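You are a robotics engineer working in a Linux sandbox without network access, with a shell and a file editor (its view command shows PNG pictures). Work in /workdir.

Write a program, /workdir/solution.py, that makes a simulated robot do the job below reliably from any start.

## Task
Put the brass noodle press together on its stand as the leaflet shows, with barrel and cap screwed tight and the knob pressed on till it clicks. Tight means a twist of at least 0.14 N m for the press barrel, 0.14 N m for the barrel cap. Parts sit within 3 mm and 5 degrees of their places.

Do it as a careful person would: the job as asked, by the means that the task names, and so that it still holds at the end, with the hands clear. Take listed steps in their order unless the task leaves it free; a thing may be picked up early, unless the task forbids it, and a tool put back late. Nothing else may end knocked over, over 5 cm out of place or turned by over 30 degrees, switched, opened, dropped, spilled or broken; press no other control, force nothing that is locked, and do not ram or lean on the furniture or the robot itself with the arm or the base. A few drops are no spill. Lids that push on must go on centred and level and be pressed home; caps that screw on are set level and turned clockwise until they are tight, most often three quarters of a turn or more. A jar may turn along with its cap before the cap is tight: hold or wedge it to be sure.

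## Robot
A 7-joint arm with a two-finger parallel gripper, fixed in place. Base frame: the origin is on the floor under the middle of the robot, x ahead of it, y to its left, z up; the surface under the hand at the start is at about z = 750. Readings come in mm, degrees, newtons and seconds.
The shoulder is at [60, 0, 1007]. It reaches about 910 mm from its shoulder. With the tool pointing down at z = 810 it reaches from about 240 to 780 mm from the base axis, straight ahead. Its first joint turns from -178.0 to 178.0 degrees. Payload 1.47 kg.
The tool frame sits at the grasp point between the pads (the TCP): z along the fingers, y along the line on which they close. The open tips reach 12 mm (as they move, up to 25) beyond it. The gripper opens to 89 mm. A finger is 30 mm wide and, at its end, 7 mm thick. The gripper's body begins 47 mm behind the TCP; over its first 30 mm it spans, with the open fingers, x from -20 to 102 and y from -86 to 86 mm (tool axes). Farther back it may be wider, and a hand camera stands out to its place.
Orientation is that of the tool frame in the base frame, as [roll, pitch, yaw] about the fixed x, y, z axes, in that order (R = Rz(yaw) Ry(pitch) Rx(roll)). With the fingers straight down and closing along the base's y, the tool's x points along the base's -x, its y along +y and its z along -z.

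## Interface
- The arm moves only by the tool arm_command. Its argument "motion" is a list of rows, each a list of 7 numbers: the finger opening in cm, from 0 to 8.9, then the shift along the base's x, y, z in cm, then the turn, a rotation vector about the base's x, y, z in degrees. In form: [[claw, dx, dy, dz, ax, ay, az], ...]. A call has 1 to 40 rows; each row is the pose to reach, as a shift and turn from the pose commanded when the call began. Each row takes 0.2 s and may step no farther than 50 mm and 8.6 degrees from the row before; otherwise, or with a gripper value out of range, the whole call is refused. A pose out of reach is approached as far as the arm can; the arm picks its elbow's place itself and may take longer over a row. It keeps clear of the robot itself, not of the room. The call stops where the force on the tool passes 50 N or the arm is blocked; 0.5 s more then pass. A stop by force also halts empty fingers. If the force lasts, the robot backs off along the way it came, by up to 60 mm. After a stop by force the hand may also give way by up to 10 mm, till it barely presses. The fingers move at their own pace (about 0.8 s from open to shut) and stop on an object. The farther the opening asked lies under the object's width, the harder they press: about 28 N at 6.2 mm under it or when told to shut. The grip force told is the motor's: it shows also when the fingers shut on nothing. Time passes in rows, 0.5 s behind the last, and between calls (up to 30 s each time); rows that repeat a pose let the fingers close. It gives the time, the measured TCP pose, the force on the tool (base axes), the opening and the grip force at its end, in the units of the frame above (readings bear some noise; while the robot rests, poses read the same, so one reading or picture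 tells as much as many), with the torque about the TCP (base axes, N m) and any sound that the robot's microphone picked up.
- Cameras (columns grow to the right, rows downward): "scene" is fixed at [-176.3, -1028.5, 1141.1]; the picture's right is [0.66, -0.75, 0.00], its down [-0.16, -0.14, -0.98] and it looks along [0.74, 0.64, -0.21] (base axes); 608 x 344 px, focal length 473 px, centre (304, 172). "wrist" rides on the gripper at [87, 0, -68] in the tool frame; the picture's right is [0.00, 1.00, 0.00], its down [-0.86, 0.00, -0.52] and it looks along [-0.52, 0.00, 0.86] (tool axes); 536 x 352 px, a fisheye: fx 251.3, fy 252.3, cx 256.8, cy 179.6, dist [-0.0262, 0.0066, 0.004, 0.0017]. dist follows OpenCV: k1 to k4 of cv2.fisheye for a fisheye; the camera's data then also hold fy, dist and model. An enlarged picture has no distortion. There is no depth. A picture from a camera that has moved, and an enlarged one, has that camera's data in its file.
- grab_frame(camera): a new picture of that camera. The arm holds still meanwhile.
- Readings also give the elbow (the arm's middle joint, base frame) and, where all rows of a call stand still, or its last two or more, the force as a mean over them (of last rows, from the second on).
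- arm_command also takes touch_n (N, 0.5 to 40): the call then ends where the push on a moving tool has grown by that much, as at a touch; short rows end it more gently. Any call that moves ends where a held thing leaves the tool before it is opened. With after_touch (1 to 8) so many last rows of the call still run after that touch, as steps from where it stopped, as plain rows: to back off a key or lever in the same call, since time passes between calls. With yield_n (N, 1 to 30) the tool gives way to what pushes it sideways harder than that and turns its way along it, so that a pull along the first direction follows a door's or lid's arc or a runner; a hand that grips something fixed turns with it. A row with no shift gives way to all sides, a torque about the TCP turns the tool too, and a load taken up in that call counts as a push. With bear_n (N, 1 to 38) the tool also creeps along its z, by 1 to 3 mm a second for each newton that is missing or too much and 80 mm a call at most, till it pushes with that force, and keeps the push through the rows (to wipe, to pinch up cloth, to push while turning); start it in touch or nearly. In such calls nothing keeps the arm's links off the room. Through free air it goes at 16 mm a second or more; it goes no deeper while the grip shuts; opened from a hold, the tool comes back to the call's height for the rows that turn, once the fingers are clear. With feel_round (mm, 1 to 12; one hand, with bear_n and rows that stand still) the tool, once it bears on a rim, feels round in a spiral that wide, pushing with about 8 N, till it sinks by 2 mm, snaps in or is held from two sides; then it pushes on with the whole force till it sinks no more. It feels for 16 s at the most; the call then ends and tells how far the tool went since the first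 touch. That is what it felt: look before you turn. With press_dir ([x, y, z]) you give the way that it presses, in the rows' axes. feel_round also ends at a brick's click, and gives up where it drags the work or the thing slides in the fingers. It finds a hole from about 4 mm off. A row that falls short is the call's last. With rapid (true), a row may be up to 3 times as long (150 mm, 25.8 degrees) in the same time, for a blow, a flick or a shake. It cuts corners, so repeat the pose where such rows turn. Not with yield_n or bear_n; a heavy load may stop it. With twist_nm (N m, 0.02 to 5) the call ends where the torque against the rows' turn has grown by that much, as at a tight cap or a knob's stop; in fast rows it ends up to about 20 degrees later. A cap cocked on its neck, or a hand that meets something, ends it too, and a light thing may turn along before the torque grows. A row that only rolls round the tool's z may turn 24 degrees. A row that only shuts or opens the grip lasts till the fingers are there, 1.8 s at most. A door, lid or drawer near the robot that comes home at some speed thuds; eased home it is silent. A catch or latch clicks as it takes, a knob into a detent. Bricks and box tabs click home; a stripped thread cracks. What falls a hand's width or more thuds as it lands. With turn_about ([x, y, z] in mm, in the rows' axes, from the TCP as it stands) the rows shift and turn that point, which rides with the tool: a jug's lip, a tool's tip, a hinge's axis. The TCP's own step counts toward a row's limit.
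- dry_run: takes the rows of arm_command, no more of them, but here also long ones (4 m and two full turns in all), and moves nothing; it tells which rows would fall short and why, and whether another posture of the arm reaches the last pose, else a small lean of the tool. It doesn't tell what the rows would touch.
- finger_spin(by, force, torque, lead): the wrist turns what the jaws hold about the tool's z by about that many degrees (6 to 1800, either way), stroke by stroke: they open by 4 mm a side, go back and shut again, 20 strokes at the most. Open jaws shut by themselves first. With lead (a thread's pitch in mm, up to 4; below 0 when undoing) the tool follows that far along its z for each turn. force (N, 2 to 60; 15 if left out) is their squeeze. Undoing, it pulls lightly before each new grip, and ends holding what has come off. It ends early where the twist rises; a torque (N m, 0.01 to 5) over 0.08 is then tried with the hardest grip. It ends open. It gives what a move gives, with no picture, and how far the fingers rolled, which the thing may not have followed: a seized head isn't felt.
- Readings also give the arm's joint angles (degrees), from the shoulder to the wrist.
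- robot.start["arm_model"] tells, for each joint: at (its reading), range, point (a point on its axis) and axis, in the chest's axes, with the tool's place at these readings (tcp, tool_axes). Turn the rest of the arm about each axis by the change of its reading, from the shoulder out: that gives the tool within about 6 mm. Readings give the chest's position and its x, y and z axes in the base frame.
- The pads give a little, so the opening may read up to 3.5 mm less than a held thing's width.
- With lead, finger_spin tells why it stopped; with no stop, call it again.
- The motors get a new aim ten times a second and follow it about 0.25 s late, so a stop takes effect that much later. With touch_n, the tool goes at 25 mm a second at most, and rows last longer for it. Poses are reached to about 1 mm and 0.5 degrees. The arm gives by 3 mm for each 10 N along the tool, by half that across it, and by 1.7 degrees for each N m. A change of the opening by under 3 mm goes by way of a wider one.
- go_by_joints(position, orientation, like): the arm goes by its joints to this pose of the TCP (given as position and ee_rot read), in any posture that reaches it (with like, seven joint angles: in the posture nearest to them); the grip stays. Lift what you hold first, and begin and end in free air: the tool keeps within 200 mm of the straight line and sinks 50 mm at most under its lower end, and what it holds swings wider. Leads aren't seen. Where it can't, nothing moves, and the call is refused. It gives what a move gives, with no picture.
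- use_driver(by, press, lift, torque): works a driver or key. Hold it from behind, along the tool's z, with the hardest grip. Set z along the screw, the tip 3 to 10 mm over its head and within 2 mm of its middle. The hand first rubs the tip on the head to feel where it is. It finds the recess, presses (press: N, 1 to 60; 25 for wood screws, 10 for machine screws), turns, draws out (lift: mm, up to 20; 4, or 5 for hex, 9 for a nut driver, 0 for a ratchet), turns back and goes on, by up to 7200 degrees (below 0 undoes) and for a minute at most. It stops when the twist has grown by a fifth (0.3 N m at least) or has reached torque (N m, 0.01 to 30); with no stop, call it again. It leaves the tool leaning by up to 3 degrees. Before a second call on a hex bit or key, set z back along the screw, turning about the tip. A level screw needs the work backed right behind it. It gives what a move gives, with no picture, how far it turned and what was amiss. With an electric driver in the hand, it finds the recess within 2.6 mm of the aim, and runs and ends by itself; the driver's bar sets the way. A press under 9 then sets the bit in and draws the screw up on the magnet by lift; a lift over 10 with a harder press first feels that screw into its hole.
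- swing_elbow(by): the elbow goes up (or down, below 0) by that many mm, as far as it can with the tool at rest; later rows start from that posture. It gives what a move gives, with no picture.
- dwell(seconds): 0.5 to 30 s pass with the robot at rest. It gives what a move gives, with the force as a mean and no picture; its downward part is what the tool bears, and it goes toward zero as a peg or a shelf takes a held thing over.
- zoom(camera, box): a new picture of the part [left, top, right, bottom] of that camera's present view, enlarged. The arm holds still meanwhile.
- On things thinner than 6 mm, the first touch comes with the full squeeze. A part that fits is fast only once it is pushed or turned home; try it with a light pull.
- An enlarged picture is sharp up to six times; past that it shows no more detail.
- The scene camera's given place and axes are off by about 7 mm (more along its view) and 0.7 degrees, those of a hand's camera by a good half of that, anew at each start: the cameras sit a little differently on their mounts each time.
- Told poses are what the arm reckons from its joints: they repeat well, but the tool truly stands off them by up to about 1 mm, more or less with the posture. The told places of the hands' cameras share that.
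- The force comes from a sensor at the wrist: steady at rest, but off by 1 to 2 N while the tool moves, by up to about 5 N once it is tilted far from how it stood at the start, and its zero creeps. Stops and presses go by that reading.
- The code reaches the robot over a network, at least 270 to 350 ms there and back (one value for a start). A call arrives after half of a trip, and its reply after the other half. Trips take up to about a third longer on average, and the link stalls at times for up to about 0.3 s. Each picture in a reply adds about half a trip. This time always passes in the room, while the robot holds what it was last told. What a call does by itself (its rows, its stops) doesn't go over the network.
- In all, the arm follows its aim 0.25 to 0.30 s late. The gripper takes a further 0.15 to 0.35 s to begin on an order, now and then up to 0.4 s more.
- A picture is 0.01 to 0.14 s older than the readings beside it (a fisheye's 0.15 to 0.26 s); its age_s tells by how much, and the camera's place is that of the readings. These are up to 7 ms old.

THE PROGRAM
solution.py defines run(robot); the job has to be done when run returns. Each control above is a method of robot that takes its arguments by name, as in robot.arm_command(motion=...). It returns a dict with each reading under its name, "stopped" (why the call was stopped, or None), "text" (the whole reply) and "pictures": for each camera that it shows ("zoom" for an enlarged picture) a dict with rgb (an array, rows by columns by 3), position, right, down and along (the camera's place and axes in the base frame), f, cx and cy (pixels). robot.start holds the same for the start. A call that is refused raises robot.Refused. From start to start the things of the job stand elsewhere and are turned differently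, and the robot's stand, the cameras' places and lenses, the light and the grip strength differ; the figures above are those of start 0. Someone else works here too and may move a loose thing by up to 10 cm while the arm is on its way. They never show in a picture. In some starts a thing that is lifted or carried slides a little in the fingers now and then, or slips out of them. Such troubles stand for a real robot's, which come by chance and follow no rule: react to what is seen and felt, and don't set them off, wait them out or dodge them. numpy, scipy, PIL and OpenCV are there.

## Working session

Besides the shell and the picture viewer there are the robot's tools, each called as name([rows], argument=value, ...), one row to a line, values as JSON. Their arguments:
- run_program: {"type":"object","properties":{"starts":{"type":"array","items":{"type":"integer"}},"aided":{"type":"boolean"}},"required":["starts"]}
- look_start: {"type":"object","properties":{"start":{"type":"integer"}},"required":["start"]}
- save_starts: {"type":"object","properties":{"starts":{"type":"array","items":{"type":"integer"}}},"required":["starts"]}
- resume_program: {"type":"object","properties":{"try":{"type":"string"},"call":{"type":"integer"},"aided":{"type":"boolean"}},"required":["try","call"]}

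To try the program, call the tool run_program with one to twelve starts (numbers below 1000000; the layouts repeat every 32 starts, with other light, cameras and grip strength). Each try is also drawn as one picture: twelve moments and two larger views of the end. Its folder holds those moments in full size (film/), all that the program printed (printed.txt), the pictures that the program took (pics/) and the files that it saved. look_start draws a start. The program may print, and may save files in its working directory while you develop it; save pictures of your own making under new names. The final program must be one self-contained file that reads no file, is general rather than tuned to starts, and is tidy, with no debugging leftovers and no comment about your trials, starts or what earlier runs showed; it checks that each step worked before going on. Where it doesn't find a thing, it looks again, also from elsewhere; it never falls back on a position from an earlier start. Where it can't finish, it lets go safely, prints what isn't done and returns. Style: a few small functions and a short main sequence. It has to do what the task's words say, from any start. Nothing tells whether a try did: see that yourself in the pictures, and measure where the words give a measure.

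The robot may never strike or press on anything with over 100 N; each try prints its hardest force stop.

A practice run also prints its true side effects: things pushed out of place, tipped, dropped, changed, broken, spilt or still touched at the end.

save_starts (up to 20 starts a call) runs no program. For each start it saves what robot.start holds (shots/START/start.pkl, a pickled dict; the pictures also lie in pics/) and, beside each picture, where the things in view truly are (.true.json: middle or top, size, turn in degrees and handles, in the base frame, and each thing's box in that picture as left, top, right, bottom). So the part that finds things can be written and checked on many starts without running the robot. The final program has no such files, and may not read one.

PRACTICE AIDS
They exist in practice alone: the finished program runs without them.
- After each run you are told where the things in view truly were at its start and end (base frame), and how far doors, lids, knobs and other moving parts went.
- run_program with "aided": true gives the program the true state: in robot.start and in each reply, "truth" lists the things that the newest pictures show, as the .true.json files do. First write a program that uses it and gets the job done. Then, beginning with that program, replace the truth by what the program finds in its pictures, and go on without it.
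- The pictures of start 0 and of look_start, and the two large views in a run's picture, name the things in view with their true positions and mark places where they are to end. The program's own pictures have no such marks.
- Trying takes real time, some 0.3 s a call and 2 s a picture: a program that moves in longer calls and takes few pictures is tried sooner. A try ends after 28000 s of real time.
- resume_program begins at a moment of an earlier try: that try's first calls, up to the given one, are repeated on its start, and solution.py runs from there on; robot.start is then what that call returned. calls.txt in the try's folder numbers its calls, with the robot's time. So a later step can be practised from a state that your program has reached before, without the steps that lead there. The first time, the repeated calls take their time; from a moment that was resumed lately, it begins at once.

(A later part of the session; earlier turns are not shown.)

```bash
cd /workdir && sed -n 421,900p dev/b_arm.py; cat dev/c_debug.py
```

```text
def plan_rest(arm, bench):
    """Where on the board to set the held part down, the hand coming from the side if it must lean."""
    part, obstacles = arm.part, bench.obstacles(arm.part)[::3]
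    held = part.points(arm.hold)
    boxes = np.concatenate([hand_boxes(part.width + PLAY), [[held.min(0) - 25, held.max(0) + 25]]])
    if not len(bench.spots):
        raise Setback("no free place was found on the board")
    angle = best_rest(part, arm.hold)
    options = [resting_hand(part, arm.hold, spot, azimuth(spot) + side, angle)
               for spot in bench.spots for side in (-115, -90, 90, 115)]
    return min(options, key=lambda hand: crowding(hand, boxes, obstacles, bench.clutter, 70)
               + 0.05 * abs(distance_out(hand.position) - 500) + 5 * max(20 - slack(hand), 0))


def plan_stand_place(bench):
    """The nearest clear place on the table from which the whole press is in reach."""
    foot = bench.poses[STAND].foot
    spots = foot + np.array(list(product(range(-120, 121, 5), range(-120, 121, 5), [0])))
    things = np.vstack([bench.board, bench.obstacles(STAND)])[:, :2]
    known_table = ConvexHull(np.vstack([things, STAND.points(bench.poses[STAND])[:, :2]])).equations
    inside = -(spots[:, :2] @ known_table[:, :2].T + known_table[:, 2]).max(1)
    gap = cKDTree(things).query(spots[:, :2])[0] - STAND.radius
    cost = (np.linalg.norm(spots - foot, axis=1) + 8 * np.maximum(distance_out(spots) - PRESS_REACH + 5, 0)
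            + 50 * np.maximum(45 - inside, 0) + 50 * np.maximum(6 - gap, 0) + np.maximum(30 - gap, 0))
    return spots[cost.argmin()]


def working_yaw(bench, part):
    """The tool's yaw at the press: the camera to one side, where it has most room."""
    foot = bench.place(part).foot
    position = foot + (part.band[0] + fingertip(part.width)) * UP
    boxes = hand_boxes(part.width + PLAY)
    others = bench.obstacles(part)
    others = others[np.linalg.norm((others - foot)[:, :2], axis=1) > 40]
    return max((azimuth(foot) + side for side in (60, 90, -60, -90, 130, -130)),
               key=lambda yaw: min(gaps(Hand(position, euler(180, 0, yaw)), boxes, others).min(), 20))


# ---------------------------------------------------------------- handling

def check_unmoved(arm, bench, part):
    """Take a last look that the part is still there."""
    pose = bench.poses[part]
    middle = pose.foot + part.height / 2 * pose.axis
    view = arm.look(middle, np.hypot(part.radius, part.height / 2) + 10, bench.solids())
    seen = fit(part, pose, [view], (3, 2, 1), plane=view.axes[2] if tilt(pose.axis) > 35 else pose.axis)
    log("last look", part.name, seen, views=[view], shape=part)  # DEBUG
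    if seen.score < SURE / 1.5 or np.linalg.norm(seen.pose.foot - pose.foot) > 4:
        raise Setback(f"the {part.name} is not where it was")


def pick(arm, bench, part):
    """Close on a part; a grip counts as failed until it has worked."""
    pose = bench.poses[part]
    hand = plan_grip(bench, part, pose)
    back = -hand.turn[:, 2]
    clear = shifted(hand, standoff(part, hand, pose) * back)
    bench.failed_grips.append(hand)
    arm.claw = part.width + PLAY
    travel(arm, bench, shifted(clear, 12 * back))
    check_unmoved(arm, bench, part)
    if arm.touch(hand) > 2.5:
        arm.move(clear, step=10)
        raise Setback(f"the fingers met something on their way to the {part.name}")
    arm.grip(0)
    if abs(arm.opening - part.width) > 4:
        raise Setback(f"the fingers did not close on the {part.name}")
    bench.failed_grips.pop()
    hold = in_hand(arm.hand, pose)
    arm.part, arm.hold = part, Pose(hold.foot * [1, 0, 1], unit(hold.axis * [1, 0, 1]))


def release(arm, bench):
    """Let go of the held part and draw the fingers back from it."""
    part, pose = arm.part, in_world(arm.hand, arm.hold)
    bench.poses[part] = pose
    arm.grip(part.width + PLAY)
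    arm.move(within_reach(shifted(arm.hand, -standoff(part, arm.hand, pose) * arm.hand.turn[:, 2])), step=10)


def set_down(arm, bench):
    """Rest the held part on the board, as upright as the grip allows."""
    hand = plan_rest(arm, bench)
    travel(arm, bench, shifted(hand, 20 * UP))
    left = arm.touch(shifted(hand, -12 * UP))
    log("set down", hand.position.round(), round(left, 1))  # DEBUG
    release(arm, bench)


def bring_stand_near(arm, bench):
    """Lift the stand toward the robot if the top of the press would be out of reach."""
    foot = bench.poses[STAND].foot
    if distance_out(foot) <= PRESS_REACH or BARREL in bench.mounted or bench.on_press(BARREL):
        return
    shift = plan_stand_place(bench) - foot
    pick(arm, bench, STAND)
    start = arm.hand
    arm.move(shifted(start, 8 * UP), shifted(start, shift + 8 * UP), step=8)
    arm.touch(shifted(start, shift - 4 * UP), force=12)
    release(arm, bench)
    survey(arm, bench)


def aim_at_press(arm, bench, yaw):
    """With the part in hand, measure once more where the press stands; returns the point to aim at."""
    part, stand = arm.part, bench.poses[STAND]
    hand = holding_at(arm.hold, stand.foot + (part.mouth + CLEARANCE) * UP, yaw)
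    travel(arm, bench, shifted(hand, -45 * hand.turn[:, 0]), hover=True)
    view = arm.look(stand.foot + bench.press.height / 3 * UP, 90, [(part, in_world(arm.hand, arm.hold))])
    follow_stand(bench, [view])
    return bench.poses[STAND].foot


def lower_in(arm, goal):
    """Lower the held part toward the goal, feeling round where it catches; returns whether it got there."""
    caught = np.inf
    while True:
        proud = arm.touch(shifted(goal, -3 * UP)) - 3
        log("insert", arm.part.name, "proud", round(proud, 1))  # DEBUG
        if proud < arm.part.proud + 2 or proud > caught - 1.5:
            return proud < arm.part.proud + 2
        arm.stay(5, bear_n=4, feel_round=3, press_dir=[0, 0, -1])
        caught, goal = proud, Hand(np.r_[arm.hand.position[:2], goal.position[2]], goal.turn)


def insert(arm, bench):
    """Put the held part into its place on the press and let go."""
    part = arm.part
    yaw = working_yaw(bench, part)
    for _ in range(3):
        foot = aim_at_press(arm, bench, yaw)
        measure_hold(arm)
        bench.poses[part] = bench.place(part)
        above = holding_at(arm.hold, foot + (part.mouth + 7) * UP, yaw)
        rise = (above.position - arm.hand.position) * UP
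        arm.move(shifted(arm.hand, rise) if rise[2] > 0 else within_reach(shifted(above, -rise)), above, step=15)
        if lower_in(arm, holding_at(arm.hold, foot + part.seat * UP, yaw)):
            return release(arm, bench)
        arm.move(above, step=8)
    raise Setback(f"the {part.name} would not go in")


def straddle(arm, bench, part, opening, height):
    """Bring the tool down the press's axis until the fingertips are at this height on the part."""
    foot = np.r_[bench.poses[STAND].foot[:2], bench.poses[part].foot[2]]
    hand = Hand(foot + (height + fingertip(min(opening, part.width))) * UP, euler(180, 0, working_yaw(bench, part)))
    arm.claw = opening
    travel(arm, bench, shifted(hand, (part.height - height + 10) * UP))
    if arm.touch(hand) > 3:
        raise Setback(f"the fingers met something above the {part.name}")


def screw(arm, bench, part):
    """Turn the part clockwise until the wrist feels it tight."""
    straddle(arm, bench, part, part.width + PLAY, part.band[0])
    for _ in range(3):
        reply = arm.read(arm.robot.finger_spin(by=540, lead=THREAD_PITCH, torque=TWIST, force=25))
        arm.claw = arm.opening
        if "torque asked for" in reply["text"]:
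            return
    raise Setback(f"the {part.name} did not get tight")


def click(arm, bench, part):
    """Press the knob home, then lift it a little: the plunger's weight must hang on it."""
    straddle(arm, bench, part, 0, part.height + 3)
    arm.stay(15, bear_n=20)
    arm.move(shifted(arm.hand, 20 * UP))
    straddle(arm, bench, part, part.width + PLAY, part.band[0])
    unloaded = arm.stay(5)["mean force"][2]
    arm.grip(0)
    start = arm.hand
    arm.move(shifted(start, 5 * UP), step=2)
    weight = unloaded - arm.stay(5)["mean force"][2]
    log("pull", round(weight, 2))  # DEBUG
    arm.touch(shifted(start, -2 * UP), force=5)
    arm.grip(part.width + PLAY)
    if weight < 1.8:
        raise Setback("the knob did not click on")


FASTENING = {BARREL: screw, CAP: screw, KNOB: click}


def height_in_place(bench, part, pose):
    """How far the part stands above its seat; infinite if it is cocked or off the press's axis."""
    offset = pose.foot + part.band[1] * (pose.axis - UP) - bench.place(part).foot
    log("offset", part.name, offset.round(1), round(tilt(pose.axis), 1))  # DEBUG
    level = tilt(pose.axis) < (2.8 if part is DIE else 5)
    return offset[2] if level and np.hypot(*offset[:2]) < 2.8 else np.inf


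def install(arm, bench, part):
    """Look at the part and do whatever it needs next, until it is seen home and fast."""
    fast = part not in FASTENING
    for _ in range(8):
        height = height_in_place(bench, part, locate(arm, bench, part))
        if fast and height < 2.3:
            return bench.add(part)
        if not fast and height < part.proud + 2:
            FASTENING[part](arm, bench, part)
            bench.poses[part], fast = bench.place(part), True
            continue
        if fast and part in FASTENING:
            raise Setback(f"the {part.name} is fast but not seen home")
        pick(arm, bench, part)
        if abs(slant(arm.hold)) < 8:
            insert(arm, bench)
        else:
            set_down(arm, bench)
    raise Setback(f"the {part.name} does not come to sit in its place")


def let_go(arm, bench):
    """Put down whatever is held and raise the open hand."""
    if arm.part:
        set_down(arm, bench)
    arm.grip(arm.opening + PLAY)
    travel(arm, bench, shifted(arm.hand, 10 * UP), hover=True)


def persist(arm, bench, part):
    """Install a part, beginning anew with an empty hand and a survey after each setback."""
    for attempt in range(TRIES):
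        try:
            if attempt or not bench.poses:
                let_go(arm, bench)
                survey(arm, bench)
            bring_stand_near(arm, bench)
            install(arm, bench, part)
            return True
        except (Setback, arm.robot.Refused) as setback:
            print(f"Setback: {setback}.")
    return False


def run(robot):
    arm, bench = Arm(robot), Bench()
    if all(persist(arm, bench, part) for part in PARTS):
        print("The press is put together.")
    else:
        print(f"Not done: fitting the {', '.join(part.name for part in PARTS[len(bench.mounted):])}.")
    with suppress(Setback, robot.Refused):
        let_go(arm, bench)


import pickle as _pk, time as _t
from PIL import Image as _Im
_P, _TILES, _ARM = [], [], []
_NAME={'stand':'press stand','die':'noodle die','barrel':'press barrel','plunger':'plunger','cap':'barrel cap','knob':'wooden knob'}
_LOG=open('log.txt','w'); _TR=open('trace.txt','w'); _print=print
def print(*a):
    _print(*a); log('>>>',*a)
def trace(arm):
    if not _ARM: _ARM.append(arm)
    l=arm.reply; extra=[x for x in l['text'].split('chest axes')[-1].split('\n')[1:] if not x.startswith('mean force')]
    _print(l['time_s'],l['position'],l['ee_rot'],'F',l['ft_force'],'M',l['moment'],'o',l['opening'],l['gripper_force'],'J',[round(j) for j in l['joint angles']],extra,file=_TR,flush=True)
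    extra=[x[:170] for x in extra if 'as much as was asked' not in x and not x.startswith('strokes')]
    if extra: log('   !',*extra)
def keep(arm,q):
    _P.append(dict({k:v for k,v in q.items() if k!='rgb'},p=arm.hand.position,R=arm.hand.turn,opening=arm.opening,shift=arm.lens.shift,turn=arm.lens.turn,cast=arm.lens.cast,t=arm.reply['time_s'])); q['n']=len(_P)-1
def log(*a,views=None,shape=None,pose=None):
    out=[]
    for x in a:
        if isinstance(x,Fit):
            if x.pose is None: out.append('none'); continue
            out.append(f'{x.score:.2f} {x.pose.foot.round(1)} tilt {tilt(x.pose.axis):.1f} to {bearing(x.pose.axis):.0f}'); pose=pose or x.pose
        else: out.append(str(x))
    t=_ARM[0].reply['time_s'] if _ARM else 0
    if views:
        out.append('#'+str(views[0].picture['n']))
        for v in views: _P[v.picture['n']].update(tag=a[0],part=getattr(shape,'name','press'),pose=tuple(pose))
        v=views[0]; im=v.picture['rgb'].copy()
        for p in v.project(v.edges(shape,pose,1)[0]): cv2.circle(im,tuple(int(round(float(c))) for c in p),1,(0,255,255),-1)
        cv2.putText(im,f'{t:.0f} {a[0]} #{v.picture["n"]}',(5,28),0,.9,(0,255,0),2); _TILES.append(cv2.resize(im,(300,300),interpolation=cv2.INTER_AREA))
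    _print(f'{t:.0f}',*out,file=_LOG,flush=True)
_run=run
def run(robot):
    try: _run(robot)
    finally:
        _pk.dump(_P,open('meta.pkl','wb')); T=_TILES+[np.zeros((300,300,3),np.uint8)]*(-len(_TILES)%6)
        if T: _Im.fromarray(np.vstack([np.hstack(T[i:i+6]) for i in range(0,len(T),6)])).save('fits.jpg',quality=88)
```

run_program(starts=[3,10,12,2,5,7,9,14])

```text
start 3: the program ran to its end; ended at 1557 s after 592 calls; force stops 0; side effects: sev plunger on the floor; picture: runs/011_start3/film.png
truly, at the start (base frame, mm): press stand middle [662.0, -394.0, 780.0], turned -121.0 degrees; noodle die middle [603.0, -140.0, 769.0], turned -90.0 degrees; plunger middle [563.0, 82.0, 817.0], turned -6.0 degrees; press barrel middle [578.0, -227.0, 802.0], turned 178.0 degrees; barrel cap middle [645.0, -39.0, 769.0], turned -66.0 degrees; wooden knob middle [571.0, -47.0, 775.0], turned -171.0 degrees; press board middle [658.0, -40.0, 758.0], turned -90.0 degrees; teaspoon middle [795.0, -20.0, 757.0], turned -84.0 degrees
truly, at the end (base frame, mm): press stand middle [616.0, -349.0, 780.0], turned -121.0 degrees; press barrel middle [616.0, -349.0, 845.0], turned 171.0 degrees; barrel cap middle [645.0, -39.0, 769.0], turned -66.0 degrees; wooden knob middle [571.0, -47.0, 775.0], turned -171.0 degrees; tumbler middle [830.0, -155.0, 796.0], turned -90.0 degrees; press board middle [658.0, -40.0, 758.0], turned -90.0 degrees; teaspoon middle [795.0, -20.0, 757.0], turned -84.0 degrees; mug middle [965.0, -175.0, 797.0], turned 110.0 degrees; leaflet middle [923.0, -570.0, 883.0], turned -91.0 degrees
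Setback: the stand slipped out of the fingers.
Setback: the plunger would not go in.
Setback: the plunger is not where it was.
Setback: the plunger is not where it was.
Setback: the fingers met something on their way to the plunger.
Setback: the plunger is not where it was.
Setback: the plunger is not where it was.
Setback: the plunger is not where it was.
Setback: the plunger is not where it was.
Setback: the plunger is not where it was.
Setback: the plunger is not where it was.
Not done: fitting the plunger, cap, knob.

start 10: the program ran to its end; ended at 1184 s after 413 calls; force stops 0; side effects: none; picture: runs/011_start10/film.png
truly, at the start (base frame, mm): press stand middle [583.0, -292.0, 780.0], turned -30.0 degrees; noodle die middle [493.0, -46.0, 769.0], turned -91.0 degrees; plunger middle [562.0, -188.0, 770.0], turned -2.0 degrees; press barrel middle [471.0, 35.0, 805.0], turned -103.0 degrees; barrel cap middle [429.0, 120.0, 768.0], turned -86.0 degrees; wooden knob middle [464.0, -174.0, 767.0], turned 36.0 degrees; press board middle [550.0, 54.0, 758.0], turned -91.0 degrees; tumbler middle [730.0, -55.0, 796.0], turned -90.0 degrees
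truly, at the end (base frame, mm): press stand middle [583.0, -292.0, 780.0], turned -30.0 degrees; plunger middle [583.0, -292.0, 872.0], turned 124.0 degrees; press barrel middle [583.0, -292.0, 845.0], turned -138.0 degrees; barrel cap middle [583.0, -292.0, 892.0], turned -136.0 degrees; wooden knob middle [583.0, -292.0, 935.0], turned 75.0 degrees; leaflet middle [826.0, -455.0, 883.0], turned -85.0 degrees; bread crumb middle [798.0, -203.0, 752.0], turned 60.0 degrees; bread crumb middle [814.0, -213.0, 752.0], turned -40.0 degrees; bread crumb middle [810.0, -200.0, 752.0], turned -90.0 degrees; tumbler middle [730.0, -55.0, 796.0], turned -90.0 degrees; bread crumb middle [817.0, -189.0, 752.0], turned 10.0 degrees; mug middle [865.0, -75.0, 797.0], turned 110.0 degrees
Setback: the plunger slipped out of the fingers.
Setback: the cap slipped out of the fingers.
Setback: the knob slipped out of the fingers.
The press is put together.

start 12: the program ran to its end; ended at 665 s after 212 calls; force stops 0; side effects: none; picture: runs/011_start12/film.png
truly, at the start (base frame, mm): press stand middle [605.0, -271.0, 780.0], turned -156.0 degrees; noodle die middle [503.0, -40.0, 769.0], turned -90.0 degrees; plunger middle [538.0, 162.0, 817.0], turned 9.0 degrees; press barrel middle [461.0, -128.0, 802.0], turned 77.0 degrees; barrel cap middle [453.0, 161.0, 769.0], turned 126.0 degrees; wooden knob middle [623.0, 251.0, 768.0], turned -9.0 degrees
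truly, at the end (base frame, mm): press stand middle [605.0, -271.0, 780.0], turned -156.0 degrees; plunger middle [605.0, -271.0, 872.0], turned -46.0 degrees; press barrel middle [605.0, -271.0, 845.0], turned 67.0 degrees; barrel cap middle [605.0, -271.0, 892.0], turned 89.0 degrees; wooden knob middle [605.0, -271.0, 935.0], turned 0.0 degrees; bread crumb middle [798.0, -203.0, 752.0], turned 60.0 degrees; tumbler middle [730.0, -55.0, 796.0], turned -90.0 degrees; bread crumb middle [810.0, -200.0, 752.0], turned -90.0 degrees; bread crumb middle [814.0, -213.0, 752.0], turned -40.0 degrees; bread crumb middle [817.0, -189.0, 752.0], turned 10.0 degrees; leaflet middle [879.0, -467.0, 883.0], turned -89.0 degrees; mug middle [865.0, -75.0, 797.0], turned 110.0 degrees; teaspoon middle [695.0, 80.0, 757.0], turned -84.0 degrees; press board middle [558.0, 60.0, 758.0], turned -90.0 degrees
The press is put together.

start 2: the program ran to its end; ended at 992 s after 338 calls; force stops 0; side effects: none; picture: runs/011_start2/film.png
truly, at the start (base frame, mm): press stand middle [681.0, -251.0, 780.0], turned 80.0 degrees; noodle die middle [603.0, -40.0, 769.0], turned -90.0 degrees; plunger middle [707.0, 38.0, 817.0], turned 69.0 degrees; press barrel middle [702.0, 242.0, 802.0], turned -48.0 degrees; barrel cap middle [573.0, 200.0, 769.0], turned -144.0 degrees; wooden knob middle [709.0, 127.0, 775.0], turned 95.0 degrees; press board middle [658.0, 60.0, 758.0], turned -90.0 degrees
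truly, at the end (base frame, mm): press stand middle [668.0, -247.0, 780.0], turned 78.0 degrees; plunger middle [668.0, -247.0, 872.0], turned -113.0 degrees; press barrel middle [668.0, -247.0, 845.0], turned 74.0 degrees; barrel cap middle [668.0, -247.0, 892.0], turned -176.0 degrees; wooden knob middle [668.0, -247.0, 935.0], turned -18.0 degrees; tumbler middle [830.0, -55.0, 796.0], turned -90.0 degrees; bread crumb middle [898.0, -203.0, 752.0], turned 60.0 degrees; bread crumb middle [910.0, -200.0, 752.0], turned -90.0 degrees; press board middle [658.0, 60.0, 758.0], turned -90.0 degrees; bread crumb middle [914.0, -213.0, 752.0], turned -40.0 degrees; bread crumb middle [917.0, -189.0, 752.0], turned 10.0 degrees; leaflet middle [906.0, -454.0, 883.0], turned -88.0 degrees; teaspoon middle [795.0, 80.0, 757.0], turned -84.0 degrees; mug middle [965.0, -75.0, 797.0], turned 110.0 degrees
Setback: the barrel slipped out of the fingers.
Setback: the barrel slipped out of the fingers.
The press is put together.

start 5: the program ran to its end; ended at 638 s after 199 calls; force stops 0; side effects: none; picture: runs/011_start5/film.png
truly, at the start (base frame, mm): press stand middle [571.0, -315.0, 780.0], turned -7.0 degrees; noodle die middle [553.0, -90.0, 769.0], turned -90.0 degrees; plunger middle [563.0, -189.0, 809.0], turned 90.0 degrees; press barrel middle [538.0, 166.0, 805.0], turned -30.0 degrees; barrel cap middle [526.0, 64.0, 769.0], turned -168.0 degrees; wooden knob middle [647.0, 125.0, 775.0], turned -99.0 degrees
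truly, at the end (base frame, mm): press stand middle [571.0, -315.0, 780.0], turned -7.0 degrees; plunger middle [572.0, -315.0, 872.0], turned 74.0 degrees; press barrel middle [571.0, -315.0, 845.0], turned -76.0 degrees; barrel cap middle [571.0, -315.0, 892.0], turned 149.0 degrees; wooden knob middle [572.0, -315.0, 935.0], turned 139.0 degrees; tumbler middle [780.0, -105.0, 796.0], turned -90.0 degrees; bread crumb middle [848.0, -253.0, 752.0], turned 60.0 degrees; leaflet middle [878.0, -513.0, 883.0], turned -87.0 degrees; press board middle [608.0, 10.0, 758.0], turned -90.0 degrees
The press is put together.

start 7: the program ran to its end; ended at 719 s after 238 calls; force stops 0; side effects: none; picture: runs/011_start7/film.png
truly, at the start (base frame, mm): press stand middle [520.0, -404.0, 780.0], turned -166.0 degrees; noodle die middle [445.0, -127.0, 769.0], turned -91.0 degrees; plunger middle [527.0, -21.0, 817.0], turned -112.0 degrees; press barrel middle [522.0, -181.0, 805.0], turned -114.0 degrees; barrel cap middle [528.0, 154.0, 766.0], turned 69.0 degrees; wooden knob middle [407.0, -60.0, 775.0], turned -105.0 degrees; press board middle [502.0, -28.0, 758.0], turned -91.0 degrees; tumbler middle [680.0, -155.0, 796.0], turned -90.0 degrees
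truly, at the end (base frame, mm): press stand middle [520.0, -404.0, 780.0], turned -167.0 degrees; plunger middle [521.0, -404.0, 872.0], turned -153.0 degrees; press barrel middle [520.0, -404.0, 845.0], turned -141.0 degrees; barrel cap middle [520.0, -404.0, 892.0], turned 13.0 degrees; wooden knob middle [521.0, -404.0, 935.0], turned -176.0 degrees; bread crumb middle [748.0, -303.0, 752.0], turned 60.0 degrees; bread crumb middle [764.0, -313.0, 752.0], turned -40.0 degrees; bread crumb middle [760.0, -300.0, 752.0], turned -90.0 degrees; tumbler middle [680.0, -155.0, 796.0], turned -90.0 degrees; bread crumb middle [767.0, -289.0, 752.0], turned 10.0 degrees; leaflet middle [825.0, -560.0, 883.0], turned -88.0 degrees; mug middle [815.0, -175.0, 797.0], turned 110.0 degrees
Setback: the die slipped out of the fingers.
The press is put together.

start 9: the program ran to its end; ended at 621 s after 195 calls; force stops 0; side effects: none; picture: runs/011_start9/film.png
truly, at the start (base frame, mm): press stand middle [621.0, -337.0, 780.0], turned 38.0 degrees; noodle die middle [503.0, -90.0, 769.0], turned -90.0 degrees; plunger middle [617.0, 104.0, 817.0], turned -2.0 degrees; press barrel middle [600.0, -38.0, 805.0], turned -80.0 degrees; barrel cap middle [430.0, 1.0, 767.0], turned 1.0 degrees; wooden knob middle [484.0, 133.0, 775.0], turned -50.0 degrees; press board middle [558.0, 10.0, 758.0], turned -90.0 degrees; tumbler middle [730.0, -105.0, 796.0], turned -90.0 degrees
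truly, at the end (base frame, mm): press stand middle [621.0, -337.0, 780.0], turned 38.0 degrees; plunger middle [622.0, -336.0, 872.0], turned -49.0 degrees; press barrel middle [621.0, -337.0, 845.0], turned -124.0 degrees; barrel cap middle [621.0, -337.0, 892.0], turned -29.0 degrees; wooden knob middle [622.0, -336.0, 935.0], turned -112.0 degrees; tumbler middle [730.0, -105.0, 796.0], turned -90.0 degrees; bread crumb middle [798.0, -253.0, 752.0], turned 60.0 degrees; bread crumb middle [810.0, -250.0, 752.0], turned -90.0 degrees; bread crumb middle [814.0, -263.0, 752.0], turned -40.0 degrees; bread crumb middle [817.0, -239.0, 752.0], turned 10.0 degrees; leaflet middle [866.0, -515.0, 883.0], turned -86.0 degrees; mug middle [865.0, -125.0, 797.0], turned 110.0 degrees; press board middle [558.0, 10.0, 758.0], turned -90.0 degrees; teaspoon middle [695.0, 30.0, 757.0], turned -84.0 degrees
The press is put together.

start 14: the program ran to its end; ended at 602 s after 193 calls; force stops 0; side effects: none; picture: runs/011_start14/film.png
truly, at the start (base frame, mm): press stand middle [568.0, -336.0, 780.0], turned -108.0 degrees; noodle die middle [445.0, -86.0, 769.0], turned -88.0 degrees; plunger middle [547.0, -32.0, 817.0], turned 115.0 degrees; press barrel middle [576.0, -154.0, 804.0], turned -7.0 degrees; barrel cap middle [475.0, 193.0, 766.0], turned 33.0 degrees; wooden knob middle [451.0, -187.0, 767.0], turned -84.0 degrees; press board middle [496.0, 16.0, 758.0], turned -88.0 degrees; tumbler middle [680.0, -105.0, 796.0], turned -90.0 degrees; teaspoon middle [645.0, 30.0, 757.0], turned -84.0 degrees
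truly, at the end (base frame, mm): press stand middle [568.0, -336.0, 780.0], turned -108.0 degrees; press barrel middle [568.0, -336.0, 845.0], turned -57.0 degrees; barrel cap middle [568.0, -336.0, 892.0], turned -30.0 degrees; wooden knob middle [569.0, -336.0, 935.0], turned -88.0 degrees; leaflet middle [797.0, -498.0, 883.0], turned -89.0 degrees; bread crumb middle [748.0, -253.0, 752.0], turned 60.0 degrees; bread crumb middle [764.0, -263.0, 752.0], turned -40.0 degrees; bread crumb middle [760.0, -250.0, 752.0], turned -90.0 degrees; tumbler middle [680.0, -105.0, 796.0], turned -90.0 degrees; bread crumb middle [767.0, -239.0, 752.0], turned 10.0 degrees; mug middle [815.0, -125.0, 797.0], turned 110.0 degrees
The press is put together.
```

```bash
cd /workdir && cat runs/011_start3/log.txt | cut -c1-220 | head -150
```

```text
63 stand 0.44 [ 662.4 -394.1  750. ] tilt 0.0 to -32 [-0.28  1.99 -4.91] [-0.17 -0.11 -0.29]
63 survey die 0.43 [ 602.4 -139.4  766.7] tilt 8.0 to -170
63 survey barrel 0.39 [ 578.2 -219.5  755. ] tilt 8.9 to -91
63 survey plunger 0.44 [562.9  82.4 759.2] tilt 0.5 to -134
63 survey cap 0.45 [643.7 -38.3 760.3] tilt 6.3 to -26
63 survey knob 0.37 [572.5 -46.1 756.9] tilt 5.8 to -165
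63 grip stand cost 142 bite 2.2 yaw 64 slant -15 rest 0
88 last look stand 0.47 [ 662.9 -393.7  750. ] tilt 0.0 to -32 #14
97    ! stopped in row 10: the held thing left the tool; the commanded pose is now the measured one
97 >>> Setback: the stand slipped out of the fingers.
166 stand 0.45 [ 632.8 -350.   750. ] tilt 0.0 to -50 [-0.87  2.63 -4.77] [-0.1   0.08 -0.39]
166 survey die 0.45 [ 603.  -139.1  766.6] tilt 6.1 to -121
166 survey barrel 0.42 [ 578.6 -219.6  756.1] tilt 8.9 to -93
166 survey plunger 0.47 [562.7  82.7 759.7] tilt 0.4 to -136
166 survey cap 0.43 [646.  -38.1 759.8] tilt 9.7 to 174
166 survey knob 0.41 [575.2 -45.8 757. ] tilt 13.0 to -169
166 grip stand cost 12 bite 6.0 yaw 61 slant 0 rest 0
185 last look stand 0.50 [ 633.  -350.2  750. ] tilt 0.0 to -50 #29
277 stand 0.44 [ 615.6 -349.5  750. ] tilt 0.0 to -47 [-0.89  3.04 -5.37] [-0.11  0.03 -0.31]
277 survey die 0.45 [ 602.6 -139.7  766.2] tilt 5.0 to 150
277 survey barrel 0.42 [ 578.5 -219.8  757.2] tilt 8.7 to -92
277 survey plunger 0.46 [562.5  82.3 760.6] tilt 0.5 to -114
277 survey cap 0.46 [644.8 -37.4 760.8] tilt 10.5 to -86
277 survey knob 0.40 [572.9 -44.1 757.7] tilt 10.0 to -129
307 locate die 0.62 [ 602.8 -139.7  766.9] tilt 2.5 to -64 #47
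307 offset die [-13.  209.8 -40.5] 0.3
307 grip die cost 34 bite 2.5 yaw 59 slant 0 rest 0
312 last look die 0.70 [ 602.6 -139.6  766.5] tilt 0.0 to 46 #50
322 press 0.57 [ 615.9 -348.9  750. ] tilt 0.0 to -47 #51
322 hold die 0.58 [-2.1 -0.  27.2] tilt 178.0 to 0 was [-0.1  0.  24.9] 0.58 #52
327 insert die proud -0.6
343 press 0.43 [ 615.9 -349.5  750. ] tilt 0.0 to -59 #53
343 locate die 0.48 [ 617.1 -348.9  808.3] tilt 4.4 to -180 #53
343 offset die [1.4 0.8 1.7] 3.5
343 grip die cost 77 bite 2.5 yaw 62 slant 0 rest 0
350 last look die 0.65 [ 617.7 -348.2  808.7] tilt 3.5 to -152 #56
361 press 0.58 [ 615.7 -349.5  750. ] tilt 0.0 to -64 #57
361 hold die 0.73 [-0.4 -0.  26.1] tilt 179.9 to 0 was [-0.3  0.  25.3] 0.73 #58
366 insert die proud 0.3
382 press 0.46 [ 615.8 -349.3  750. ] tilt 0.0 to -78 #59
382 locate die 0.53 [ 615.5 -349.1  807.3] tilt 1.8 to 114 #59
382 offset die [-0.4  0.4  0.2] 0.3
394 locate barrel 0.48 [ 578.1 -219.8  755.6] tilt 9.0 to -90 #62
394 offset barrel [-37.8 114.7 -43.1] 9.0
394 grip barrel cost 0 bite 20.0 yaw 54 slant 0 rest 0
400 last look barrel 0.59 [ 578.2 -219.7  755.6] tilt 9.0 to -90 #65
410 press 0.49 [ 615.9 -349.3  750. ] tilt 0.0 to -78 #66
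410 hold barrel 0.41 [ 0.7 -0.  78.9] tilt 179.9 to 0 was [ 1.  -0.  78.3] 0.41 #67
415 insert barrel proud 6.3
425 press 0.48 [ 615.8 -349.4  750. ] tilt 0.0 to -77 #68
425 locate barrel 0.53 [ 616.  -349.4  803. ] tilt 0.5 to -167 #68
425 offset barrel [-0.6 -0.2  5.5] 0.5
466    ! fingers rolled: 540.0
507    ! fingers rolled: 540.0
521    ! fingers rolled: 1.0 stopped: the twist at the wrist rose to the torque asked for
529 press 0.45 [ 615.4 -348.8  750. ] tilt 0.0 to -77 #71
529 locate barrel 0.50 [ 615.7 -348.9  797.2] tilt 0.2 to -98 #71
529 offset barrel [ 0.2 -0.5 -0.3] 0.2
543 locate plunger 0.32 [562.6  82.1 758.9] tilt 0.1 to -179 #74
543 offset plunger [-53.  430.8 -54.1] 0.1
543 grip plunger cost 0 bite 9.5 yaw 66 slant 0 rest 0
548 last look plunger 0.39 [562.1  82.3 758.9] tilt 0.0 to 112 #77
561 press 0.47 [ 615.5 -348.9  750. ] tilt 0.0 to -72 #78
561 hold plunger 0.45 [ -0.4   0.  110.4] tilt 179.8 to -0 was [ -0.4   0.  109.8] 0.45 #79
565 insert plunger proud 84.4
583 insert plunger proud 79.3
602 insert plunger proud 79.2
604 press 0.48 [ 615.3 -348.7  750. ] tilt 0.0 to -72 #80
604 hold plunger 0.44 [  1.7   0.  107.2] tilt 179.4 to -0 was [ -0.4   0.  110.4] 0.44 #81
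608 insert plunger proud 84.7
627 insert plunger proud 82.1
646 insert plunger proud 81.7
648 press 0.48 [ 615.7 -349.   750. ] tilt 0.0 to -74 #82
648 hold plunger 0.46 [  1.8   0.  106.4] tilt 179.4 to -0 was [  1.7   0.  107.2] 0.46 #83
652 insert plunger proud 84.5
670 insert plunger proud 82.3
689 insert plunger proud 82.1
690 >>> Setback: the plunger would not go in.
694 set down [ 726. -150.  864.] 258.8
760 stand 0.41 [ 615.6 -348.8  750. ] tilt 0.0 to 177 [-1.09  2.21 -5.85] [-0.21  0.06 -0.36]
760 survey plunger 0.25 [ 611.4 -346.5  854. ] tilt 12.4 to -60
760 survey cap 0.46 [644.1 -38.  761.1] tilt 5.9 to -23
760 survey knob 0.38 [573.5 -46.4 758.1] tilt 8.2 to -179
781 locate plunger 0.00 [ 609.  -349.1  846.4] tilt 18.1 to -32 #98
781 >>> Setback: the plunger is not where it was.
837    ! heard: thud
848 stand 0.43 [ 615.6 -348.8  750. ] tilt 0.0 to -37 [-0.14  3.15 -5.4 ] [-0.08 -0.04 -0.34]
848 survey plunger 0.26 [ 613.3 -330.5  845. ] tilt 3.9 to -139
848 survey cap 0.43 [644.6 -38.5 759.7] tilt 4.9 to 5
848 survey knob 0.38 [574.4 -45.5 758. ] tilt 11.3 to -157
870 locate plunger 0.26 [ 609.2 -321.   833.2] tilt 16.0 to -78 #115
870 >>> Setback: the plunger is not where it was.
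950 stand 0.42 [ 615.6 -348.8  750. ] tilt 0.0 to -54 [-0.54  2.82 -5.25] [-0.1  -0.05 -0.29]
950 survey plunger 0.37 [ 621.2 -351.9  750.1] tilt 1.0 to -68
950 survey cap 0.47 [644.3 -37.2 761.1] tilt 8.1 to -72
950 survey knob 0.38 [572.8 -44.2 757.4] tilt 8.5 to -130
975 locate plunger 0.45 [ 621.8 -357.7  749.7] tilt 6.9 to 34 #135
975 offset plunger [ 16.6  -1.8 -64.1] 6.9
975 grip plunger cost 460 bite 9.5 yaw 61 slant 0 rest 0
980 last look plunger 0.21 [ 620.3 -356.8  749.8] tilt 6.9 to 34 #138
982 >>> Setback: the fingers met something on their way to the plunger.
1051 stand 0.42 [ 615.4 -349.2  750. ] tilt 0.0 to -51 [-0.68  1.97 -4.98] [-0.23 -0.01 -0.27]
1051 survey plunger 0.34 [ 612.7 -348.9  833.1] tilt 13.9 to -62
1051 survey cap 0.46 [643.7 -37.2 761.2] tilt 7.9 to -46
1051 survey knob 0.38 [572.4 -43.5 757.5] tilt 9.3 to -124
1074 locate plunger 0.30 [ 614.6 -351.8  821.9] tilt 8.0 to 113 #153
1074 >>> Setback: the plunger is not where it was.
1139 stand 0.44 [ 615.4 -349.1  750. ] tilt 0.0 to -61 [-0.62  2.9  -4.58] [-0.05 -0.03 -0.32]
1139 survey plunger 0.36 [ 612.2 -346.7  852.7] tilt 14.6 to -60
1139 survey cap 0.43 [644.1 -38.  759.7] tilt 6.6 to -15
1139 survey knob 0.38 [572.5 -45.4 757.1] tilt 7.2 to -148
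1162 locate plunger 0.29 [ 611.5 -343.9  864.5] tilt 17.2 to -59 #170
1162 >>> Setback: the plunger is not where it was.
1244 stand 0.44 [ 615.8 -348.7  750. ] tilt 0.0 to -63 [-0.39  2.43 -4.59] [-0.14  0.   -0.38]
1244 survey plunger 0.36 [ 614.6 -344.   847.5] tilt 6.5 to -39
1244 survey cap 0.48 [643.9 -37.4 760.7] tilt 7.7 to -47
1244 survey knob 0.41 [573.7 -44.1 757.3] tilt 10.8 to -146
1267 locate plunger 0.28 [ 612.1 -344.9  853.3] tilt 11.4 to -40 #190
1267 >>> Setback: the plunger is not where it was.
1334 stand 0.43 [ 615.6 -348.8  750. ] tilt 0.0 to -63 [-0.15  2.69 -4.62] [-0.09 -0.04 -0.36]
1334 survey plunger 0.34 [ 614.3 -344.8  838.8] tilt 4.6 to -38
1334 survey cap 0.45 [644.2 -37.5 760.6] tilt 7.2 to -47
1334 survey knob 0.42 [574.5 -44.2 757.1] tilt 12.3 to -150
1356 locate plunger 0.28 [ 617.1 -348.1  827.9] tilt 10.5 to 172 #207
1356 >>> Setback: the plunger is not where it was.
1422 stand 0.44 [ 615.4 -349.   750. ] tilt 0.0 to -78 [-0.53  2.56 -4.66] [-0.1  -0.03 -0.28]
1422 survey plunger 0.35 [ 610.7 -347.7  853.6] tilt 14.9 to -58
1422 survey cap 0.42 [645.5 -37.8 760.7] tilt 7.0 to -159
1422 survey knob 0.38 [573.  -44.1 757.4] tilt 9.5 to -134
1444 locate plunger 0.27 [ 613.1 -351.1  855.9] tilt 13.8 to -56 #224
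1444 >>> Setback: the plunger is not where it was.
1524 stand 0.43 [ 615.7 -348.9  750. ] tilt 0.0 to -58 [-0.47  2.41 -4.81] [-0.14 -0.   -0.41]
1524 survey plunger 0.37 [ 620.9 -351.9  749.8] tilt 1.1 to -77
1524 survey cap 0.46 [644.2 -37.5 760.4] tilt 8.2 to -64
1524 survey knob 0.38 [574.4 -43.7 757.4] tilt 13.2 to -138
1554 locate plunger 0.00 [ 619.4 -351.   742.2] tilt 1.1 to 172 #244
1554 >>> Setback: the plunger is not where it was.
1554 >>> Not done: fitting the plunger, cap, knob.
```

View /workdir/runs/011_start3/fits.jpg

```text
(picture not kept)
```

```bash
cd /workdir && awk '$1>=545 && $1<=705' runs/011_start3/trace.txt | cut -c1-420
```

```text
547.8 [563.3, 81.7, 922.0] [-179.7, 0.1, 74.8] F [-0.5, 0.0, 0.5] M [0.0, -0.1, -0.01] o 26.8 0.0 J [-102, -46, 93, 108, 48, 76, -98] []
551.9 [562.2, 82.4, 868.4] [180.0, -0.1, 75.3] F [-0.5, 0.2, 0.4] M [-0.04, -0.09, 0.0] o 26.8 0.1 J [-104, -48, 99, 113, 53, 69, -101] []
553.7 [562.3, 82.4, 868.7] [180.0, -0.1, 75.3] F [-0.2, 0.1, 0.2] M [-0.04, -0.08, 0.0] o 13.5 28.3 J [-104, -48, 99, 113, 53, 69, -101] []
558.6 [601.8, -250.2, 965.9] [-179.9, 0.0, 39.3] F [-0.5, 0.2, -2.8] M [-0.05, -0.1, -0.01] o 13.5 28.2 J [-157, -52, 101, 80, 50, 87, -92] []
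560.6 [580.8, -345.2, 1014.2] [179.9, 0.0, 30.2] F [-0.8, 0.1, -2.5] M [-0.02, -0.13, 0.0] o 13.5 27.5 J [-175, -61, 90, 62, 64, 103, -90] []
562.8 [583.1, -344.3, 1014.4] [179.9, 0.0, 30.2] F [-0.8, 0.3, -2.6] M [-0.06, -0.14, 0.0] o 13.5 27.8 J [-176, -61, 91, 61, 64, 103, -90] []
564.6 [587.1, -345.1, 1002.9] [179.9, 0.0, 29.9] F [-0.8, 0.3, -1.7] M [-0.03, -0.14, 0.01] o 13.5 28.0 J [-176, -62, 92, 62, 64, 102, -89] ["stopped in row 5: the force on the tool changed by as much as was asked; the commanded pose now lies on the row's line, as far along as the tool got"]
582.0 [587.2, -341.2, 1002.7] [179.6, 0.2, 29.2] F [-0.7, 0.6, 2.8] M [-0.05, -0.11, -0.01] o 13.5 28.0 J [-174, -61, 92, 63, 62, 101, -88] []
583.3 [587.1, -341.2, 1002.7] [179.6, 0.1, 29.9] F [-0.7, -0.3, -0.8] M [-0.05, -0.11, -0.01] o 13.5 27.2 J [-174, -61, 92, 63, 62, 100, -89] ["stopped in row 2: the force on the tool changed by as much as was asked; the commanded pose now lies on the row's line, as far along as the tool got"]
600.8 [586.5, -338.8, 1002.6] [179.5, 0.4, 28.9] F [-1.6, -0.9, 2.9] M [-0.11, -0.1, -0.01] o 13.5 28.0 J [-173, -60, 93, 64, 61, 100, -88] []
602.1 [586.9, -338.9, 1002.6] [179.7, -0.1, 29.7] F [-0.9, 0.2, -0.6] M [-0.02, -0.1, 0.0] o 13.5 27.7 J [-174, -60, 94, 64, 61, 100, -89] ["stopped in row 3: the force on the tool changed by as much as was asked; the commanded pose now lies on the row's line, as far along as the tool got"]
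603.3 [593.7, -339.3, 1003.4] [179.6, -0.2, 29.7] F [-0.9, 0.0, -2.6] M [0.0, -0.15, -0.01] o 13.5 28.1 J [-175, -60, 94, 61, 62, 101, -88] []
604.4 [594.2, -338.9, 1006.8] [179.5, -0.1, 29.7] F [-0.5, 0.1, -2.7] M [-0.01, -0.1, -0.01] o 13.5 28.1 J [-175, -62, 91, 60, 65, 102, -88] []
606.6 [594.1, -339.0, 1006.7] [179.6, -0.2, 29.7] F [-0.6, 0.1, -2.4] M [-0.01, -0.11, -0.01] o 13.5 27.7 J [-175, -62, 91, 60, 65, 102, -88] []
608.1 [595.0, -339.9, 1002.4] [179.6, -0.2, 29.7] F [-0.8, 0.0, -1.8] M [0.03, -0.13, 0.0] o 13.5 28.3 J [-175, -62, 91, 61, 65, 102, -88] ["stopped in row 3: the force on the tool changed by as much as was asked; the commanded pose now lies on the row's line, as far along as the tool got"]
625.5 [595.0, -336.5, 1002.1] [179.4, 0.1, 28.5] F [-0.2, 0.5, 2.1] M [-0.1, -0.19, 0.0] o 13.5 28.6 J [-174, -61, 92, 62, 63, 101, -87] []
626.8 [594.6, -336.6, 1002.3] [179.3, -0.1, 29.1] F [-0.8, 0.4, -0.9] M [-0.06, -0.16, -0.01] o 13.5 28.1 J [-174, -61, 92, 62, 63, 101, -88] ["stopped in row 2: the force on the tool changed by as much as was asked; the commanded pose now lies on the row's line, as far along as the tool got"]
644.2 [595.2, -334.0, 1001.9] [179.8, 0.1, 28.7] F [-1.1, -0.5, 0.8] M [-0.14, -0.08, -0.02] o 13.5 27.9 J [-174, -60, 94, 62, 62, 100, -86] []
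645.5 [595.0, -333.9, 1001.9] [179.8, 0.0, 29.0] F [-0.7, 0.1, -1.4] M [-0.06, -0.09, -0.01] o 13.5 27.9 J [-174, -60, 94, 62, 62, 100, -87] ["stopped in row 2: the force on the tool changed by as much as was asked; the commanded pose now lies on the row's line, as far along as the tool got"]
646.7 [599.3, -336.3, 1002.5] [179.7, -0.3, 29.3] F [-0.6, 0.3, -2.2] M [-0.04, -0.13, 0.0] o 13.5 27.6 J [-176, -61, 94, 60, 63, 101, -86] []
647.8 [599.2, -335.6, 1005.9] [179.7, -0.3, 29.2] F [-0.7, 0.1, -2.2] M [-0.02, -0.13, 0.0] o 13.5 28.2 J [-176, -61, 94, 60, 63, 101, -86] []
650.1 [599.3, -335.6, 1006.0] [179.7, -0.3, 29.3] F [-0.9, 0.2, -2.1] M [-0.04, -0.16, 0.0] o 13.5 27.7 J [-176, -61, 94, 60, 63, 101, -86] []
651.6 [600.8, -336.4, 1001.9] [179.7, -0.3, 29.2] F [-0.7, 0.0, -1.6] M [0.02, -0.15, -0.01] o 13.5 27.4 J [-176, -61, 94, 60, 63, 101, -86] ["stopped in row 4: the force on the tool changed by as much as was asked; the commanded pose now lies on the row's line, as far along as the tool got"]
669.0 [599.2, -333.6, 1001.7] [179.1, -0.2, 25.7] F [-0.6, -1.0, 0.3] M [-0.1, -0.13, 0.01] o 13.5 27.9 J [-174, -60, 94, 62, 62, 100, -83] []
670.3 [599.4, -333.5, 1001.7] [179.3, -0.2, 25.7] F [-0.8, 0.1, -1.1] M [-0.06, -0.14, 0.0] o 13.5 28.0 J [-174, -60, 94, 62, 62, 100, -83] ["stopped in row 2: the force on the tool changed by as much as was asked; the commanded pose now lies on the row's line, as far along as the tool got"]
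687.7 [597.0, -331.0, 1001.3] [179.5, -0.4, 25.2] F [-0.3, -0.2, 0.9] M [-0.18, -0.14, 0.01] o 13.5 27.9 J [-173, -60, 95, 63, 61, 99, -83] []
689.0 [598.1, -330.6, 1001.5] [179.4, -0.3, 26.1] F [-0.5, 0.6, -0.9] M [-0.07, -0.11, 0.0] o 13.5 28.2 J [-173, -59, 95, 63, 61, 99, -83] ["stopped in row 2: the force on the tool changed by as much as was asked; the commanded pose now lies on the row's line, as far along as the tool got"]
690.2 [602.2, -334.5, 1001.6] [179.5, -0.3, 26.8] F [-0.7, 0.3, -2.6] M [-0.05, -0.14, 0.0] o 13.5 27.6 J [-175, -60, 96, 60, 61, 100, -83] []
691.7 [601.7, -334.2, 1006.2] [179.5, -0.3, 26.8] F [-0.5, 0.2, -2.3] M [-0.03, -0.1, -0.01] o 13.5 27.7 J [-176, -61, 94, 59, 63, 101, -84] []
692.7 [602.8, -333.5, 1006.1] [179.5, -0.3, 25.3] F [-0.4, 0.4, -2.4] M [-0.07, -0.08, 0.0] o 13.5 27.8 J [-176, -61, 94, 59, 63, 101, -82] []
694.5 [608.5, -325.8, 1001.4] [178.8, -0.3, 18.3] F [-0.6, 0.7, -1.7] M [-0.02, -0.14, 0.0] o 13.5 27.8 J [-174, -62, 93, 61, 64, 100, -75] ["stopped in row 5: the force on the tool changed by as much as was asked; the commanded pose now lies on the row's line, as far along as the tool got"]
696.1 [608.5, -326.0, 1001.4] [178.8, -0.3, 18.3] F [-0.7, 0.5, 0.4] M [-0.07, -0.14, 0.0] o 27.3 0.0 J [-174, -62, 93, 60, 64, 100, -75] []
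697.5 [608.1, -325.2, 1020.2] [178.7, -0.3, 18.3] F [-0.6, 0.5, 0.1] M [-0.07, -0.12, -0.01] o 27.3 0.0 J [-175, -60, 93, 57, 63, 102, -73] []
699.1 [608.3, -325.3, 1019.8] [178.8, -0.3, 18.3] F [-0.6, 0.4, 0.1] M [-0.06, -0.11, 0.01] o 40.3 0.0 J [-175, -60, 93, 57, 63, 102, -73] []
700.2 [608.1, -325.2, 1022.1] [178.8, -0.3, 18.3] F [-0.7, 0.5, 0.3] M [-0.07, -0.13, 0.01] o 40.3 0.0 J [-176, -60, 93, 57, 63, 103, -73] []
701.8 [608.0, -323.6, 1026.1] [178.5, -0.3, 18.4] F [-0.6, 0.3, 0.2] M [-0.05, -0.11, 0.01] o 88.4 0.1 J [-175, -60, 92, 57, 63, 103, -73] []
703.4 [599.9, -278.2, 1076.2] [178.4, -0.4, 31.4] F [-0.8, 0.5, 0.1] M [-0.07, -0.13, 0.0] o 88.4 0.1 J [-169, -54, 91, 58, 58, 106, -83] []
```

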